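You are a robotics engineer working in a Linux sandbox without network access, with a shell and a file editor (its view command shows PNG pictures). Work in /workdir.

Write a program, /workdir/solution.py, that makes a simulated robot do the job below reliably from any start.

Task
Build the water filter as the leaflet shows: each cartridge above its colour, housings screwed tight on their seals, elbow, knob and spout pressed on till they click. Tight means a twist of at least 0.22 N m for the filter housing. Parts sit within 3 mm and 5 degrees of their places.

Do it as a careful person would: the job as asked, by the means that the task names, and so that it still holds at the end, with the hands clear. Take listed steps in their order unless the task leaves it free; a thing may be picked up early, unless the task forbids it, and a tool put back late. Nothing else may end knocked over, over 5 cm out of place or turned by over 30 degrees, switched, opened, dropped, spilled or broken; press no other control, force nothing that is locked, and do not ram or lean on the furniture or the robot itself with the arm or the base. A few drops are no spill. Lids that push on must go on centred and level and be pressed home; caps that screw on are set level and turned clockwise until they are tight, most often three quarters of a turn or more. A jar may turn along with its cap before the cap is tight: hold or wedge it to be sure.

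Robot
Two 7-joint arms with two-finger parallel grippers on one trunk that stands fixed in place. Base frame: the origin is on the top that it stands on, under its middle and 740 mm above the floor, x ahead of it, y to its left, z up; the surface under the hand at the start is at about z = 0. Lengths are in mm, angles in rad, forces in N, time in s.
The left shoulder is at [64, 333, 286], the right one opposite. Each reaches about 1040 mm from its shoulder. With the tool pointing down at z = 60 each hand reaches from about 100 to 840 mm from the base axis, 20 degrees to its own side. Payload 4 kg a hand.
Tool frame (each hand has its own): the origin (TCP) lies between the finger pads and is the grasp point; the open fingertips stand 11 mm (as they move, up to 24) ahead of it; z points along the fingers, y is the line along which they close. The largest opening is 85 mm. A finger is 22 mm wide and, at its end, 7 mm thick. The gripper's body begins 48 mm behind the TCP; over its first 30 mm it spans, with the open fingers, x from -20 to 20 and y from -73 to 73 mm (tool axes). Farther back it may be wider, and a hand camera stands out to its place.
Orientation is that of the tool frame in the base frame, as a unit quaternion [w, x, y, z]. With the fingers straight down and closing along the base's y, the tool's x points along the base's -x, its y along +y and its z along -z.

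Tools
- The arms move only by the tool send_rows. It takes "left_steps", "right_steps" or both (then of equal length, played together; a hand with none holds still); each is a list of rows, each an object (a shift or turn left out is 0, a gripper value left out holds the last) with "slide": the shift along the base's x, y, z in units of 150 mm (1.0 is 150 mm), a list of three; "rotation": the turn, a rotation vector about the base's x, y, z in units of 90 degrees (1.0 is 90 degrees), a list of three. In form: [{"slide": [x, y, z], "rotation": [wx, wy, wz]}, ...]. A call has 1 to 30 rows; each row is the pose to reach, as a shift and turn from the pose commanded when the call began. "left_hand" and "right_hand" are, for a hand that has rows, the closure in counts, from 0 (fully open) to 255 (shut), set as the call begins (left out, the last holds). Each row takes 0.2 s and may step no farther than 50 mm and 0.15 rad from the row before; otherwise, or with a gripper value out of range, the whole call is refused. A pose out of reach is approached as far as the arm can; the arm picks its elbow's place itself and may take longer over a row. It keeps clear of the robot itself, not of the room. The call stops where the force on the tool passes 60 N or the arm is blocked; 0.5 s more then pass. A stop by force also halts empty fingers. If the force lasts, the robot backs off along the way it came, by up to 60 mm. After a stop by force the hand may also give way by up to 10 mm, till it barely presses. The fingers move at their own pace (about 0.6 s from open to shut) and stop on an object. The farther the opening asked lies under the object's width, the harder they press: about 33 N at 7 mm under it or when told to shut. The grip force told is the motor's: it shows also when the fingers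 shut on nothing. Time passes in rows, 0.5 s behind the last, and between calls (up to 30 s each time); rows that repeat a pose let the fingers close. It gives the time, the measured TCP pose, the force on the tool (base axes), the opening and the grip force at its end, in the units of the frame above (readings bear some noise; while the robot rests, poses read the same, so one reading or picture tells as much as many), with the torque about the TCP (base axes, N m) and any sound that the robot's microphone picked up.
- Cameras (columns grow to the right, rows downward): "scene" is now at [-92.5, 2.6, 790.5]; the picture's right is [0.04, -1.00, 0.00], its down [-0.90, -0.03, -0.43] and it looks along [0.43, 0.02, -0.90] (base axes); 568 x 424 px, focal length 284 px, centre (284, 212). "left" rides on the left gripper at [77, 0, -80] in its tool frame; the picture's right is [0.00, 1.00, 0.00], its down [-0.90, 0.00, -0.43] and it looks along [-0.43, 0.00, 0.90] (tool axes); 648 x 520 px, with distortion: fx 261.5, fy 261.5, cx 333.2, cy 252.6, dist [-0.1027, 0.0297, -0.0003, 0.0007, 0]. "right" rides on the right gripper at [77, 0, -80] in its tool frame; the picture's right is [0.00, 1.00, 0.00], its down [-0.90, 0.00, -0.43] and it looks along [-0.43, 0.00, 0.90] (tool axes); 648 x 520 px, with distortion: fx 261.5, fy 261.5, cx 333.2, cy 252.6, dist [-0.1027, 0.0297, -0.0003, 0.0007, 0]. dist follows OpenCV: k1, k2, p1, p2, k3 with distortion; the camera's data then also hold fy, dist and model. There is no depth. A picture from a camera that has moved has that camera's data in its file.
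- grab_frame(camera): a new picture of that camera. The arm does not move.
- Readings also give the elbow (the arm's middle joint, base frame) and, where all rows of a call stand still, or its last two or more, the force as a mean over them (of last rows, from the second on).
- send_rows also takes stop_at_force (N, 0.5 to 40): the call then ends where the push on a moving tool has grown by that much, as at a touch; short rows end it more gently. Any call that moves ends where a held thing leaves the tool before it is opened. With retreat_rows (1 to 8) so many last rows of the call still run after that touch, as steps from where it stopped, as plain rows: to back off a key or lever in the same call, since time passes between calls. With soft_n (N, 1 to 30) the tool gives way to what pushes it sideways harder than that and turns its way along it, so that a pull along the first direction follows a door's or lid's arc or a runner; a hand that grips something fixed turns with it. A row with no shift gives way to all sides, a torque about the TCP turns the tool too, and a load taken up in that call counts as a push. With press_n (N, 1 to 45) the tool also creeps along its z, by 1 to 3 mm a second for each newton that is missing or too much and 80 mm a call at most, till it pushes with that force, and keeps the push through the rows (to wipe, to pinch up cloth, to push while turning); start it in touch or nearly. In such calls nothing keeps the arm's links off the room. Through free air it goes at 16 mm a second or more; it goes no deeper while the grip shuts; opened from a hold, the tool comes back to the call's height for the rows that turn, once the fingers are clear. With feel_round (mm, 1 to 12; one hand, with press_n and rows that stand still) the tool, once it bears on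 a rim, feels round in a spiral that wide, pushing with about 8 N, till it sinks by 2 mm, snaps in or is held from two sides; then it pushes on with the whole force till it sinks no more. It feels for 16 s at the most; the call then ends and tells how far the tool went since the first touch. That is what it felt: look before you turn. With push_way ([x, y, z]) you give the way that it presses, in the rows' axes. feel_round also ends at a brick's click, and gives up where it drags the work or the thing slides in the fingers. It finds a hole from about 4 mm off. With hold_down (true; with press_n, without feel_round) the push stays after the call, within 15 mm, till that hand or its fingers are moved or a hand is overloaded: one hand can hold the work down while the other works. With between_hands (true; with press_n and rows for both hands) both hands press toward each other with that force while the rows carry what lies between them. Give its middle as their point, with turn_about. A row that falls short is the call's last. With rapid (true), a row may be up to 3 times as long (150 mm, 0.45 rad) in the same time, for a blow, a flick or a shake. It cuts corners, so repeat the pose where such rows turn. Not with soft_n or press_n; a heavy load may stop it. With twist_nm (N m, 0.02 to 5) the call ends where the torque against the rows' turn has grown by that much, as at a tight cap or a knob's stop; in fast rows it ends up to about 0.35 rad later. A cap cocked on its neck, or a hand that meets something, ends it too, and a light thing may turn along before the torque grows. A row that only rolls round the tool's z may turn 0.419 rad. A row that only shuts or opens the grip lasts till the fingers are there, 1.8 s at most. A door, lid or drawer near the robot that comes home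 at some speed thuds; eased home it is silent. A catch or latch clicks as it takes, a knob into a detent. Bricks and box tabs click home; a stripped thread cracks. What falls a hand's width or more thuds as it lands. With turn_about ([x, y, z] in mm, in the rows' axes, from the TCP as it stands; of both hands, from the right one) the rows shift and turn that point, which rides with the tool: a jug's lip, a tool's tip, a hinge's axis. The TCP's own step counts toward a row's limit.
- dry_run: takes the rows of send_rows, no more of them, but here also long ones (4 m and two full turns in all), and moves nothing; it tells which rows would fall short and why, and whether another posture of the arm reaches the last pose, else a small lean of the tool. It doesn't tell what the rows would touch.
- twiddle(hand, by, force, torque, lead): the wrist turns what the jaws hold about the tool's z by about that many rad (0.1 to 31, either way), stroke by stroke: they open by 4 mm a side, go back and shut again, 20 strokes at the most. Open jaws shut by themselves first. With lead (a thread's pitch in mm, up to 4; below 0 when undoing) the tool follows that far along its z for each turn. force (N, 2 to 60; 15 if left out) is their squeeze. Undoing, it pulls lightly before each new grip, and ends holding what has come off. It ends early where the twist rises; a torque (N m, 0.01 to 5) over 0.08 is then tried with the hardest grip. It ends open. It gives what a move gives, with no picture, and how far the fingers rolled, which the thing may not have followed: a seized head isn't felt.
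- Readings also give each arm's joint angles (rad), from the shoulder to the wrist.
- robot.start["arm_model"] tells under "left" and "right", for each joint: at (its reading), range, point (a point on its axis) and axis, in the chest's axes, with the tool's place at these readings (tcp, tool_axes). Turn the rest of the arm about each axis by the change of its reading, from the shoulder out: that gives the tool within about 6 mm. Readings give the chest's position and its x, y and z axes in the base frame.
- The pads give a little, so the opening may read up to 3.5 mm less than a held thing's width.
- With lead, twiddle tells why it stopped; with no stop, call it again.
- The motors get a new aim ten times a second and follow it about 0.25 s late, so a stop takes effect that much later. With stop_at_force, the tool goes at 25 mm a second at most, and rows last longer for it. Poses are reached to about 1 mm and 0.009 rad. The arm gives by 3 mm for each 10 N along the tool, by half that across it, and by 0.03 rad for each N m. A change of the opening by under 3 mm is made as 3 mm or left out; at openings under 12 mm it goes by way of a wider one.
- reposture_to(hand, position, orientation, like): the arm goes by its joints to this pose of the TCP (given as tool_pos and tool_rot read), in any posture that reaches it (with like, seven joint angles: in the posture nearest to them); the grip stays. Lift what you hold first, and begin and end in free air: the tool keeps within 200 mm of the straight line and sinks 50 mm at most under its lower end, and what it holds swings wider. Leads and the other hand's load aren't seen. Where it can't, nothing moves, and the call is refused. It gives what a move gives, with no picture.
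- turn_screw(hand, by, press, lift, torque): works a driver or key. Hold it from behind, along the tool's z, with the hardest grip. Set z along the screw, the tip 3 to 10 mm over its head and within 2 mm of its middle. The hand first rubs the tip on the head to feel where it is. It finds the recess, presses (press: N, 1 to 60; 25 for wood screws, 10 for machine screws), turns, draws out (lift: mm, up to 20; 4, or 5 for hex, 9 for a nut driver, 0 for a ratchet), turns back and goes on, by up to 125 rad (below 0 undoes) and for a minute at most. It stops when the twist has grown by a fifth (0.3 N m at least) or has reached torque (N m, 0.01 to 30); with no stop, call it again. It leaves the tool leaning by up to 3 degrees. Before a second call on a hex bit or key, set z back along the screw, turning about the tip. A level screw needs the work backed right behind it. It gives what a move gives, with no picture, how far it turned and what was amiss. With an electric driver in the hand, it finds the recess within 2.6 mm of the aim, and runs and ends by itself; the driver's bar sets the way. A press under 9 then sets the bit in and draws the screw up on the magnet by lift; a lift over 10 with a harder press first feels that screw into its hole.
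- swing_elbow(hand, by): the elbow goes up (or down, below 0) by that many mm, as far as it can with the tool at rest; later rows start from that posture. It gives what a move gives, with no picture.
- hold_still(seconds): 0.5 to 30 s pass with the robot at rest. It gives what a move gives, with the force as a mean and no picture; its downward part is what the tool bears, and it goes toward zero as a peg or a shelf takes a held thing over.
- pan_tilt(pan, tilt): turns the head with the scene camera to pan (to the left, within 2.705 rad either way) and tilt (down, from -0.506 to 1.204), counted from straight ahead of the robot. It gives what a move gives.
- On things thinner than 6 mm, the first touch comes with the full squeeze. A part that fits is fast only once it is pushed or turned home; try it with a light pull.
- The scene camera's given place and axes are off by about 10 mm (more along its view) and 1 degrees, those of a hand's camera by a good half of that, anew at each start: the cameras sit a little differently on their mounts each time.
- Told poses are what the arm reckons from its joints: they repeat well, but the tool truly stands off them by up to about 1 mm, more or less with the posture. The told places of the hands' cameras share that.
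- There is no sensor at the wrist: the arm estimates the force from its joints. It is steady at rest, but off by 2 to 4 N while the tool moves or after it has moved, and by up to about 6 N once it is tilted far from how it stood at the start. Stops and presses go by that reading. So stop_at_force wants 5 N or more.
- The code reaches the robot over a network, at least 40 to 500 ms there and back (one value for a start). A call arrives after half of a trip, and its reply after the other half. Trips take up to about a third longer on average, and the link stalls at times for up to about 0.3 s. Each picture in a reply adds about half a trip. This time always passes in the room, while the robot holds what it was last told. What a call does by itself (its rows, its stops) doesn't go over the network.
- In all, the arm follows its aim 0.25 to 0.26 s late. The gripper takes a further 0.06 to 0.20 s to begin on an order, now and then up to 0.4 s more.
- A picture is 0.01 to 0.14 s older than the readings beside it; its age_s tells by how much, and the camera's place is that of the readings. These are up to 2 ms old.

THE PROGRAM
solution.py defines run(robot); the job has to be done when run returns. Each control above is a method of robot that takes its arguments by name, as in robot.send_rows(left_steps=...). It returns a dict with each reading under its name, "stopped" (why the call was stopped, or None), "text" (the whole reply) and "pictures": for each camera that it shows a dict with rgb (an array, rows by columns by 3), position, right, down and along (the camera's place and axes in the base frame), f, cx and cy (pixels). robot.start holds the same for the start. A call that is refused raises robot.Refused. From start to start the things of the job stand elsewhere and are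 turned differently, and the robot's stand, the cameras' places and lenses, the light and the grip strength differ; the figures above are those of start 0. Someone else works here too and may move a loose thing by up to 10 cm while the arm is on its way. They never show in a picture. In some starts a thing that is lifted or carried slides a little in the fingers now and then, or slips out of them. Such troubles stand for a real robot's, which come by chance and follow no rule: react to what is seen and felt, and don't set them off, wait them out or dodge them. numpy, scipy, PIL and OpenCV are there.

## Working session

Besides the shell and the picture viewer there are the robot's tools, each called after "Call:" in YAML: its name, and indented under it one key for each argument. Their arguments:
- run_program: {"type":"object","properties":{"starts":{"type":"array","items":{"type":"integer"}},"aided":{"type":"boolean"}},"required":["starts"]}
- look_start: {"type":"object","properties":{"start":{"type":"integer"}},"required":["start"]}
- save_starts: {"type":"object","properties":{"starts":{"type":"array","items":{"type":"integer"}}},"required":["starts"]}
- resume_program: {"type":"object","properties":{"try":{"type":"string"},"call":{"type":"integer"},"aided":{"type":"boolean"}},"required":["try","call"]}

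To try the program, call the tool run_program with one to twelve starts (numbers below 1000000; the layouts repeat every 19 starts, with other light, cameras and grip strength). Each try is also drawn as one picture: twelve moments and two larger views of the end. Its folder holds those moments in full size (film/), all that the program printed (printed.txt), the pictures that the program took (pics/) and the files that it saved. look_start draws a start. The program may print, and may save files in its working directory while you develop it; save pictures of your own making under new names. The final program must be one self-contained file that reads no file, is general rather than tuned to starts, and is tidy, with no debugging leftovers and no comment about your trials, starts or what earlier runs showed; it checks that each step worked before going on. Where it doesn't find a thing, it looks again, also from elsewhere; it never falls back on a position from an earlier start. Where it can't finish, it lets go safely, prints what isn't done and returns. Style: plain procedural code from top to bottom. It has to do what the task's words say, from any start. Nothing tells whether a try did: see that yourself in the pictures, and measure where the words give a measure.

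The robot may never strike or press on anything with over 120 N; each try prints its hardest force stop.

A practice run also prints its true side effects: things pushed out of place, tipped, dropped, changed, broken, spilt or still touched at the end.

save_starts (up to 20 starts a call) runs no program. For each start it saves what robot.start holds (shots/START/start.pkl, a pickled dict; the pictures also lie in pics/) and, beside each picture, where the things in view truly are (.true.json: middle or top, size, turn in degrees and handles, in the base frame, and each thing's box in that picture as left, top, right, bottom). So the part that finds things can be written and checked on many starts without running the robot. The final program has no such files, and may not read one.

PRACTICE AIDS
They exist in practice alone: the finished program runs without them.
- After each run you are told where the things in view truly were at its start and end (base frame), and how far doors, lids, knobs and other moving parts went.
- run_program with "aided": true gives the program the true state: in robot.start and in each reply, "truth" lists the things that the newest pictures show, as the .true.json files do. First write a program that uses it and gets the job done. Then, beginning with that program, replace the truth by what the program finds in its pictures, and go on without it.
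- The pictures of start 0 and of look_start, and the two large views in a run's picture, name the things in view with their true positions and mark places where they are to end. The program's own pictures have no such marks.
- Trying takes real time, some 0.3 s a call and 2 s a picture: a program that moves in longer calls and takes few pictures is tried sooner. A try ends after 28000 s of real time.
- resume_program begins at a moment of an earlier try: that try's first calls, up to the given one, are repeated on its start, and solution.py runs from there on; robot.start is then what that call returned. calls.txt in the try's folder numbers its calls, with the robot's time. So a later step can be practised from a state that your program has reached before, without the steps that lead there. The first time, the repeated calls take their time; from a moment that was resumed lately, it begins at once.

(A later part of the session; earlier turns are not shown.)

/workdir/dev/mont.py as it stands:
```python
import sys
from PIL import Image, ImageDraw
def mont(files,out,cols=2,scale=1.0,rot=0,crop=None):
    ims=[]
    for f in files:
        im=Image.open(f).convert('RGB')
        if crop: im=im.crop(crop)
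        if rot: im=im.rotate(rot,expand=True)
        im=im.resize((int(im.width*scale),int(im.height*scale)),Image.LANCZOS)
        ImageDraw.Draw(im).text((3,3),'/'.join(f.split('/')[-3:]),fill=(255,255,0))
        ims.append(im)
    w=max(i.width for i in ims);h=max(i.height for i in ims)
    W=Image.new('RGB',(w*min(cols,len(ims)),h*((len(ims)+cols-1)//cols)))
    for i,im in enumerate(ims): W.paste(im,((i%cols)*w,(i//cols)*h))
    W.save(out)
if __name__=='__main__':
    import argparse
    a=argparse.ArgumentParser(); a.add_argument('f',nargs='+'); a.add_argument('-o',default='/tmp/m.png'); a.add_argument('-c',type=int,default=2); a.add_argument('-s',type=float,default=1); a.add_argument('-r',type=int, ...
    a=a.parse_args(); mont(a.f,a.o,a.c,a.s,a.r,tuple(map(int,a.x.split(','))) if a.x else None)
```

Call:
run_program:
  starts: [0]
  aided: true

```text
start 0: the program ran to its end; ended at 162 s after 99 calls; force stops 0; side effects: none; picture: runs/008_start0/film.png
truly, at the start (base frame, mm): housing seal middle [253.0, 78.0, 19.0], turned -89.0 degrees; sediment cartridge middle [411.0, -310.0, 40.0], turned 155.0 degrees; housing seal middle [254.0, -7.0, 19.0], turned -89.0 degrees; carbon cartridge middle [97.0, 16.0, 40.0], turned 74.0 degrees; housing seal middle [255.0, -92.0, 19.0], turned -89.0 degrees; mineral cartridge middle [263.0, -244.0, 40.0], turned -15.0 degrees; filter housing middle [437.0, 371.0, 26.0], turned -2.0 degrees; filter housing middle [345.0, 261.0, 26.0], turned 100.0 degrees; filter housing middle [239.0, 303.0, 26.0], turned 94.0 degrees; inlet elbow middle [169.0, -48.0, 8.0], turned 158.0 degrees; valve knob middle [473.0, -189.0, 12.0], turned 31.0 degrees; swivel spout middle [452.0, -253.0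, 9.0], turned -77.0 degrees; filter base middle [365.0, 10.0, 25.0], turned -90.0 degrees; seal board middle [254.0, -7.0, 12.0], turned -89.0 degrees; filter leaflet middle [610.0, 123.0, 133.0], turned -87.0 degrees; tap cover middle [400.0, -385.0, 19.0], turned -90.0 degrees
truly, at the end (base frame, mm): housing seal middle [255.0, 78.0, 19.0], turned -90.0 degrees; sediment cartridge middle [411.0, -310.0, 40.0], turned 155.0 degrees; housing seal middle [256.0, -6.0, 19.0], turned -90.0 degrees; carbon cartridge middle [97.0, 16.0, 40.0], turned 74.0 degrees; housing seal middle [256.0, -92.0, 19.0], turned -90.0 degrees; mineral cartridge middle [263.0, -244.0, 40.0], turned -15.0 degrees; filter housing middle [437.0, 371.0, 26.0], turned -2.0 degrees; filter housing middle [345.0, 261.0, 26.0], turned 100.0 degrees; filter housing middle [239.0, 303.0, 26.0], turned 94.0 degrees; inlet elbow middle [169.0, -48.0, 8.0], turned 158.0 degrees; valve knob middle [473.0, -189.0, 12.0], turned 31.0 degrees; swivel spout middle [452.0, -253.0, 9.0], turned -77.0 degrees; filter base middle [365.0, 10.0, 25.0], turned -90.0 degrees; seal board middle [254.0, -7.0, 12.0], turned -89.0 degrees; filter leaflet middle [610.0, 123.0, 133.0], turned -87.0 degrees
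, 21.0]), ([254.0, -7.0, 19.0], -89.0, 0, [16.0, 21.0]), ([256.0, -92.0, 19.0], -90.0, 0, [16.0, 21.0])]
open t 112.8 p [365.1, -74.5, 55.2] F [0.6, -0.8, -0.2] T [0.14, 0.0, 0.15] w 63.6 0.0 | None |  []
[([253.0, 78.0, 19.0], -89.0, 0, [16.0, 21.0]), ([254.0, -7.0, 19.0], -89.0, 0, [16.0, 21.0]), ([256.0, -92.0, 19.0], -90.0, 0, [16.0, 21.0])]
down t 122.1 p [254.2, -6.3, 33.3] F [-0.1, -1.5, 0.1] T [0.25, 0.03, 0.08] w 67.6 0.0 | None |  []
grip t 124.4 p [254.1, -7.5, 32.2] F [0.6, -0.4, 0.8] T [0.1, 0.1, 0.07] w 47.2 0.6 | None |  []
lift t 127.0 p [253.9, -6.7, 90.6] F [-1.0, -0.8, 0.3] T [0.07, -0.08, -0.13] w 47.2 1.3 | None |  []
[([253.0, 78.0, 19.0], -89.0, 0, [16.0, 21.0]), ([256.0, -6.0, 19.0], -90.0, 0, [16.0, 21.0]), ([256.0, -92.0, 19.0], -90.0, 0, [16.0, 21.0])]
[([253.0, 78.0, 19.0], -89.0, 0, [16.0, 21.0]), ([256.0, -6.0, 19.0], -90.0, 0, [16.0, 21.0]), ([256.0, -92.0, 19.0], -90.0, 0, [16.0, 21.0])]
put t 134.3 p [364.5, 9.9, 56.5] F [0.3, -0.1, -0.7] T [-0.07, 0.09, 0.01] w 46.8 0.1 | None |  []
[([253.0, 78.0, 19.0], -89.0, 0, [16.0, 21.0]), ([256.0, -6.0, 19.0], -90.0, 0, [16.0, 21.0]), ([256.0, -92.0, 19.0], -90.0, 0, [16.0, 21.0])]
open t 136.3 p [364.7, 9.9, 56.7] F [0.9, -0.4, -0.9] T [-0.05, 0.16, 0.04] w 63.6 0.0 | None |  []
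[([253.0, 78.0, 19.0], -89.0, 0, [16.0, 21.0]), ([256.0, -6.0, 19.0], -90.0, 0, [16.0, 21.0]), ([256.0, -92.0, 19.0], -90.0, 0, [16.0, 21.0])]
down t 145.6 p [252.6, 78.3, 33.1] F [0.7, -0.4, 0.6] T [0.03, 0.28, 0.1] w 67.6 0.0 | None |  []
grip t 148.0 p [252.8, 78.1, 33.5] F [0.2, -1.1, 1.3] T [0.16, 0.16, 0.06] w 43.9 0.7 | None |  []
lift t 150.6 p [253.7, 77.1, 90.3] F [0.3, -0.5, -0.7] T [0.06, 0.16, -0.05] w 43.6 0.1 | None |  []
[([255.0, 78.0, 19.0], -90.0, 0, [16.0, 21.0]), ([256.0, -6.0, 19.0], -90.0, 0, [16.0, 21.0]), ([256.0, -92.0, 19.0], -90.0, 0, [16.0, 21.0])]
[([255.0, 78.0, 19.0], -90.0, 0, [16.0, 21.0]), ([256.0, -6.0, 19.0], -90.0, 0, [16.0, 21.0]), ([256.0, -92.0, 19.0], -90.0, 0, [16.0, 21.0])]
put t 157.8 p [364.4, 95.5, 56.2] F [1.0, -0.8, -0.2] T [0.06, 0.14, 0.12] w 43.6 0.1 | None |  []
[([255.0, 78.0, 19.0], -90.0, 0, [16.0, 21.0]), ([256.0, -6.0, 19.0], -90.0, 0, [16.0, 21.0]), ([256.0, -92.0, 19.0], -90.0, 0, [16.0, 21.0])]
open t 159.7 p [364.3, 95.5, 56.3] F [1.0, -0.8, -0.1] T [0.08, 0.13, 0.12] w 63.6 0.1 | None |  []
[([255.0, 78.0, 19.0], -90.0, 0, [16.0, 21.0]), ([256.0, -6.0, 19.0], -90.0, 0, [16.0, 21.0]), ([256.0, -92.0, 19.0], -90.0, 0, [16.0, 21.0])]
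real time 55
```

```bash
cd /workdir; R=$(ls -d runs/* | tail -1); cut -c1-200 $R/printed.txt; F=($(ls $R/pics/*.png | grep -v 000_)); python3 dev/mont.py ${F[@]} -c 5 -o /tmp/a.png -x 200,160,480,400 -s 1.3
```

```text
touch (170, -170) 85 F -0.2 tip z 33.16 85.2
touch (170, -170) 50 F 1.2 tip z 50.9 50.1
touch (170, -170) 20 F 1.0 tip z 71.58 19.2
touch (365, -32) 50 F 0.9 tip z 33.4 50.1
touch (365, -32) 20 F 0.9 tip z 33.18 20.0
touch (365, 10) 36 F 0.2 tip z 49.17 36.0
touch (365, 10) 2 F 0.7 tip z 45.88 1.6
touch (254, -50) 30 F -0.8 tip z 7.15 29.6
down t 98.2 p [255.3, -91.5, 32.5] F [0.6, -1.1, -0.4] T [0.22, 0.09, 0.09] w 67.6 0.1 | None |  []
grip t 100.6 p [255.3, -92.2, 31.6] F [0.2, -0.2, -0.8] T [0.11, 0.08, 0.08] w 50.4 0.6 | None |  []
lift t 103.3 p [255.0, -92.3, 90.0] F [0.3, -1.0, -1.1] T [0.05, 0.16, -0.13] w 49.7 0.0 | None |  []
[([253.0, 78.0, 19.0], -89.0, 0, [16.0, 21.0]), ([254.0, -7.0, 19.0], -89.0, 0, [16.0, 21.0]), ([256.0, -92.0, 19.0], -90.0, 0, [16.0, 21.0])]
[([253.0, 78.0, 19.0], -89.0, 0, [16.0, 21.0]), ([254.0, -7.0, 19.0], -89.0, 0, [16.0, 21.0]), ([256.0, -92.0, 19.0], -90.0, 0, [16.0, 21.0])]
put t 110.9 p [365.0, -74.3, 55.0] F [0.7, -0.8, -0.3] T [0.15, 0.01, 0.14] w 49.7 0.1 | None |  []
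[([253.0, 78.0, 19.0], -89.0, 0, [16.0, 21.0]), ([254.0, -7.0, 19.0], -89.0, 0, [16.0, 21.0]), ([256.0, -92.0, 19.0], -90.0, 0, [16.0, 21.0])]
open t 112.8 p [365.1, -74.5, 55.2] F [0.6, -0.8, -0.2] T [0.14, 0.0, 0.15] w 63.6 0.0 | None |  []
[([253.0, 78.0, 19.0], -89.0, 0, [16.0, 21.0]), ([254.0, -7.0, 19.0], -89.0, 0, [16.0, 21.0]), ([256.0, -92.0, 19.0], -90.0, 0, [16.0, 21.0])]
down t 122.1 p [254.2, -6.3, 33.3] F [-0.1, -1.5, 0.1] T [0.25, 0.03, 0.08] w 67.6 0.0 | None |  []
grip t 124.4 p [254.1, -7.5, 32.2] F [0.6, -0.4, 0.8] T [0.1, 0.1, 0.07] w 47.2 0.6 | None |  []
lift t 127.0 p [253.9, -6.7, 90.6] F [-1.0, -0.8, 0.3] T [0.07, -0.08, -0.13] w 47.2 1.3 | None |  []
[([253.0, 78.0, 19.0], -89.0, 0, [16.0, 21.0]), ([256.0, -6.0, 19.0], -90.0, 0, [16.0, 21.0]), ([256.0, -92.0, 19.0], -90.0, 0, [16.0, 21.0])]
[([253.0, 78.0, 19.0], -89.0, 0, [16.0, 21.0]), ([256.0, -6.0, 19.0], -90.0, 0, [16.0, 21.0]), ([256.0, -92.0, 19.0], -90.0, 0, [16.0, 21.0])]
put t 134.3 p [364.5, 9.9, 56.5] F [0.3, -0.1, -0.7] T [-0.07, 0.09, 0.01] w 46.8 0.1 | None |  []
[([253.0, 78.0, 19.0], -89.0, 0, [16.0, 21.0]), ([256.0, -6.0, 19.0], -90.0, 0, [16.0, 21.0]), ([256.0, -92.0, 19.0], -90.0, 0, [16.0, 21.0])]
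open t 136.3 p [364.7, 9.9, 56.7] F [0.9, -0.4, -0.9] T [-0.05, 0.16, 0.04] w 63.6 0.0 | None |  []
[([253.0, 78.0, 19.0], -89.0, 0, [16.0, 21.0]), ([256.0, -6.0, 19.0], -90.0, 0, [16.0, 21.0]), ([256.0, -92.0, 19.0], -90.0, 0, [16.0, 21.0])]
down t 145.6 p [252.6, 78.3, 33.1] F [0.7, -0.4, 0.6] T [0.03, 0.28, 0.1] w 67.6 0.0 | None |  []
grip t 148.0 p [252.8, 78.1, 33.5] F [0.2, -1.1, 1.3] T [0.16, 0.16, 0.06] w 43.9 0.7 | None |  []
lift t 150.6 p [253.7, 77.1, 90.3] F [0.3, -0.5, -0.7] T [0.06, 0.16, -0.05] w 43.6 0.1 | None |  []
[([255.0, 78.0, 19.0], -90.0, 0, [16.0, 21.0]), ([256.0, -6.0, 19.0], -90.0, 0, [16.0, 21.0]), ([256.0, -92.0, 19.0], -90.0, 0, [16.0, 21.0])]
[([255.0, 78.0, 19.0], -90.0, 0, [16.0, 21.0]), ([256.0, -6.0, 19.0], -90.0, 0, [16.0, 21.0]), ([256.0, -92.0, 19.0], -90.0, 0, [16.0, 21.0])]
put t 157.8 p [364.4, 95.5, 56.2] F [1.0, -0.8, -0.2] T [0.06, 0.14, 0.12] w 43.6 0.1 | None |  []
[([255.0, 78.0, 19.0], -90.0, 0, [16.0, 21.0]), ([256.0, -6.0, 19.0], -90.0, 0, [16.0, 21.0]), ([256.0, -92.0, 19.0], -90.0, 0, [16.0, 21.0])]
open t 159.7 p [364.3, 95.5, 56.3] F [1.0, -0.8, -0.1] T [0.08, 0.13, 0.12] w 63.6 0.1 | None |  []
[([255.0, 78.0, 19.0], -90.0, 0, [16.0, 21.0]), ([256.0, -6.0, 19.0], -90.0, 0, [16.0, 21.0]), ([256.0, -92.0, 19.0], -90.0, 0, [16.0, 21.0])]
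real time 55
```

View /tmp/a.png

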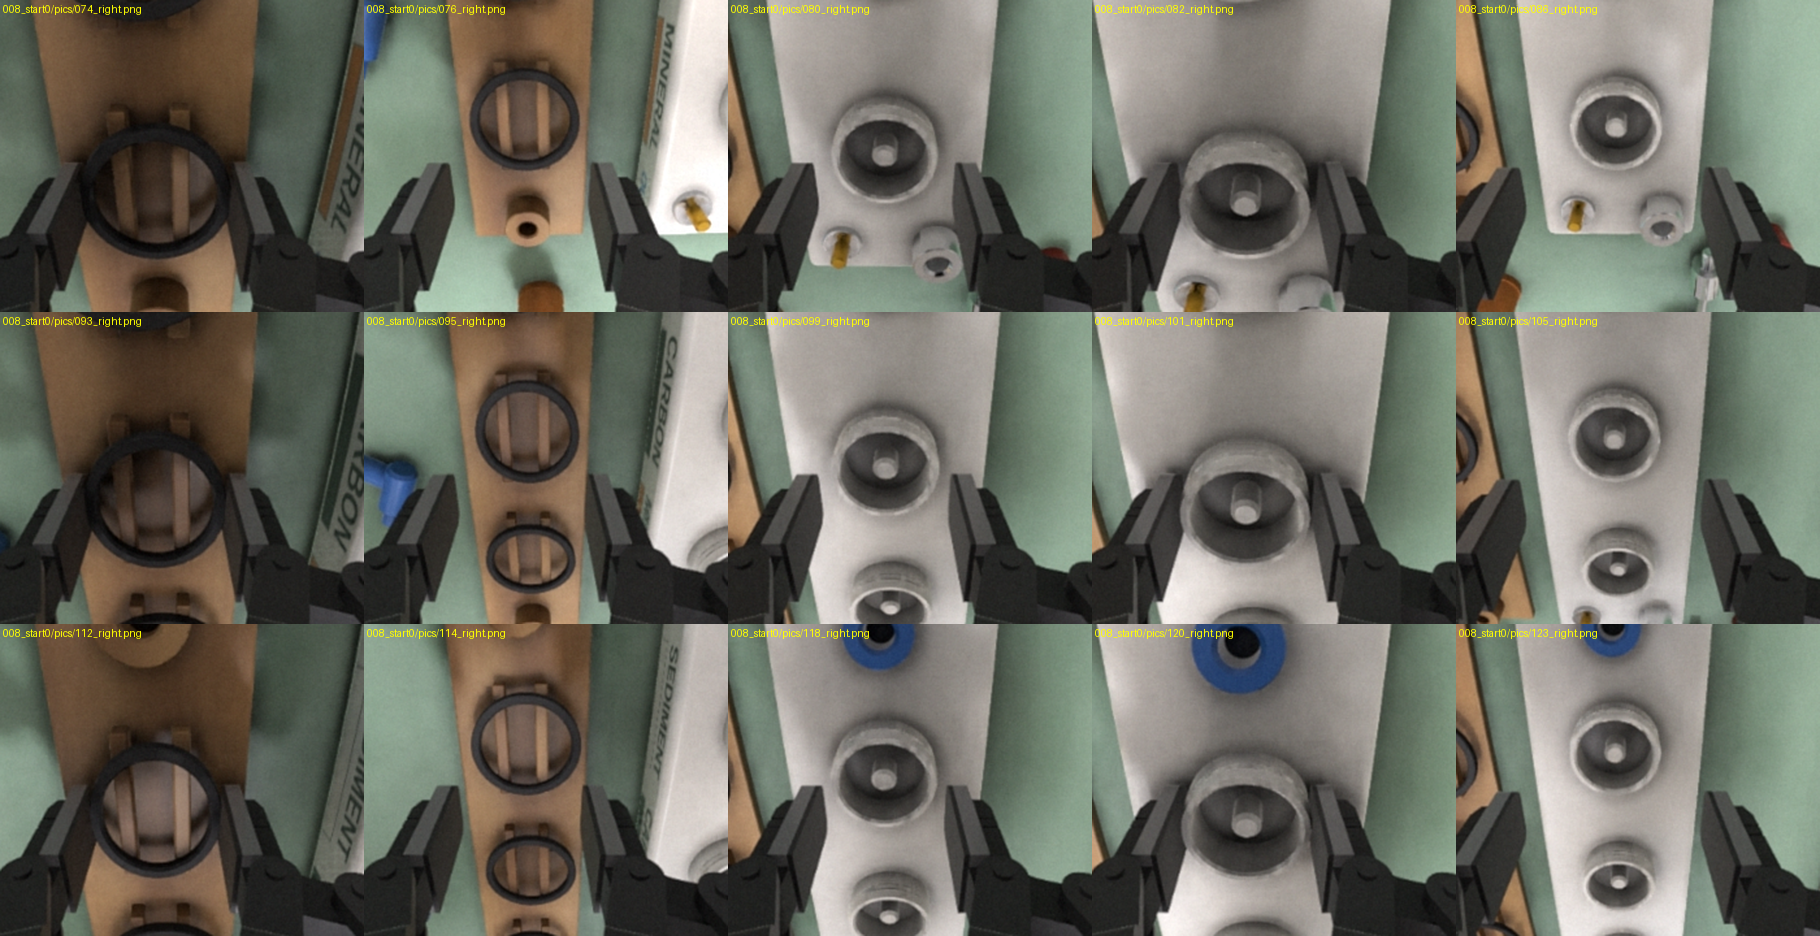

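```bash
cd /workdir; ls dev dev/src runs; cat dev/src/10_shapes.py
```

```text
dev:
aid.py
ba1.py
e1.py
fing.pkl
fing.py
k0.py
lib0.py
mk.sh
mont.py
src
v0.py
wrap.py

dev/src:
10_shapes.py
20_arms.py

runs:
002_start0
003_start0
004_start0
006_start14
007_start0
008_start0
"""Builds the water filter: seals, cartridges, housings, knob, elbow and spout, in the leaflet's order.

Lengths are in mm. A pose is a 4 x 4 matrix. A part's own frame has its origin at the end that goes
down and z up along its axis; x points along the elbow's branch and the spout's hook.
"""
from types import SimpleNamespace

import cv2
import numpy as np
from scipy import ndimage
from scipy.spatial.transform import Rotation

HANDS = ("left", "right")
UP = np.array([0.0, 0.0, 1.0])
S = SimpleNamespace()  # what the robot knows in the current run


class Setback(Exception):
    """A step that did not work and may be tried again."""


# ---------------------------------------------------------------- poses

def shift(x=0.0, y=0.0, z=0.0):
    pose = np.eye(4)
    pose[:3, 3] = x, y, z
    return pose


def turn(axis, degrees):
    pose = np.eye(4)
    pose[:3, :3] = Rotation.from_euler(axis, degrees, degrees=True).as_matrix()
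    return pose


def twist(six):
    """The pose for a shift and a rotation vector, the latter in hundredths of a radian."""
    pose = shift(*six[:3])
    pose[:3, :3] = cv2.Rodrigues(np.asarray(six[3:6], float) / 100)[0]
    return pose


def inverse(pose):
    return np.linalg.inv(pose)


def place(pose, points):
    return points @ np.swapaxes(pose[..., :3, :3], -1, -2) + pose[..., None, :3, 3]


def unit(vector):
    return vector / (np.linalg.norm(vector, axis=-1, keepdims=True) + 1e-12)


def frame_along(origin, axis):
    """A frame with z along the axis and x level."""
    z = unit(np.asarray(axis, float))
    x = unit(np.cross(UP, z)) if abs(z[2]) < 0.999 else unit(np.array([1.0, 0, 0]) - z[0] * z)
    pose = shift(*origin)
    pose[:3, :3] = np.c_[x, np.cross(z, x), z]
    return pose


def heading(vector):
    return np.degrees(np.arctan2(vector[1], vector[0]))


def angle_between(a, b):
    return np.degrees(np.arccos(np.clip(unit(a) @ unit(b), -1, 1)))


# ---------------------------------------------------------------- shapes

def turned(profile, pose=np.eye(4), sides=40):
    """A convex piece turned from (radius, height) pairs: its hull points and a cylinder round it."""
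    a = np.arange(sides) * 2 * np.pi / sides
    points = np.vstack([np.c_[r * np.cos(a), r * np.sin(a), np.full(sides, z)] for r, z in profile])
    radius, (low, high) = max(r for r, _ in profile), (profile[0][1], profile[-1][1])
    return SimpleNamespace(points=place(pose, points), pose=pose @ shift(z=(low + high) / 2),
                           half=np.array([radius, (high - low) / 2]))


def rod(a, b, radius, sides=20):
    a, b = np.array(a, float), np.array(b, float)
    return turned([(radius, 0), (radius, np.linalg.norm(b - a))], frame_along(a, b - a), sides)


def block(low, high, pose=np.eye(4)):
    corners = np.stack(np.meshgrid(*zip(low, high)), -1).reshape(-1, 3).astype(float)
    return SimpleNamespace(points=place(pose, corners), pose=pose @ shift(*corners.mean(0)),
                           half=np.subtract(high, low) / 2)


def chain(points, radius):
    return [rod(a, b, radius, 12) for a, b in zip(points, points[1:])]


HOOK = [(25.5 - 25.5 * np.cos(a), 0, 97 + 25.5 * np.sin(a)) for a in np.linspace(0, np.pi, 9)]
LOOP = [(24 * np.cos(a), 24 * np.sin(a), 2.5) for a in np.linspace(0, 2 * np.pi, 17)]
SHAPES = {
    "seal": chain(LOOP, 2.5),
    "cartridge": [turned([(16, 0), (16, 80)])],
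    "housing": [turned([(27, 0), (27, 18)]), turned([(24.5, 18), (24.5, 82), (22, 89), (16, 92)])],
    "knob": [turned([(13, 0), (13, 21.5), (11.5, 23)])],
    "elbow": [turned([(4, 0), (4.7, 1), (4.7, 13)], sides=20), turned([(8.5, 13), (8.5, 39.5), (6, 42)]),
              rod((0, 0, 32.5), (26, 0, 32.5), 6.4)],
    "spout": [turned([(4, 0), (4.7, 1), (4.7, 13)], sides=20), turned([(11, 13), (11, 43)]),
              *chain([(0, 0, 43), *HOOK, (51, 0, 87)], 4.3)],
}

# The base's frame lies on the table under its middle: x to the back, y towards the inlet.
DECK, NECK_TOP = 30.0, 46.0
NECKS = (85.0, 0.0, -85.0)
INLET, STEM, OUTLET = (0.0, 143.0), (-24.0, -143.0), (24.0, -143.0)
SHAPES["base"] = [block((-45, -165, 0), (45, 165, DECK)),
                  *[rod((0, y, DECK), (0, y, NECK_TOP), 21.5) for y in NECKS],
                  rod((*INLET, DECK), (*INLET, 46), 11.4, 40), rod((*OUTLET, DECK), (*OUTLET, 46), 11.4, 40),
                  rod((*STEM, DECK), (*STEM, 50), 4)]

# The seal board has two rails under each seal, and at each end a socket that a stem can stand in.
STANDS, STAND_TOP, RAIL_TOP = (150.0, -150.0), 24.0, 16.0
SHAPES["board"] = [block((-34, -170, 0), (34, 170, 6)),
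                   *[rod((0, y, 6), (0, y, STAND_TOP), 12, 40) for y in STANDS],
                   *[block((x - 2.5, y - 28, 6), (x + 2.5, y + 28, RAIL_TOP)) for x in (-9.5, 9.5) for y in NECKS]]


def depth_field(piece, pose, points):
    """The signed distance of the points from a piece of a thing that has this pose."""
    own = pose @ piece.pose
    local = (points - own[:3, 3]) @ own[:3, :3]
    if len(piece.half) == 2:
        local = np.stack([np.hypot(local[..., 0], local[..., 1]), local[..., 2]], -1)
    out = np.abs(local) - piece.half
    return np.linalg.norm(np.maximum(out, 0), axis=-1) + np.minimum(out.max(-1), 0)


def balls_of(kind):
    """Spheres (x, y, z, radius) that roughly fill a part."""
    balls = []
    for piece in SHAPES[kind]:
        radius, half = piece.half
        reach = max(half - 0.6 * radius, 0)
        for z in np.linspace(-reach, reach, int(2 * reach / radius) + 2):
            balls.append([*place(piece.pose, np.array([[0, 0, z]]))[0], radius])
    return np.array(balls)
```

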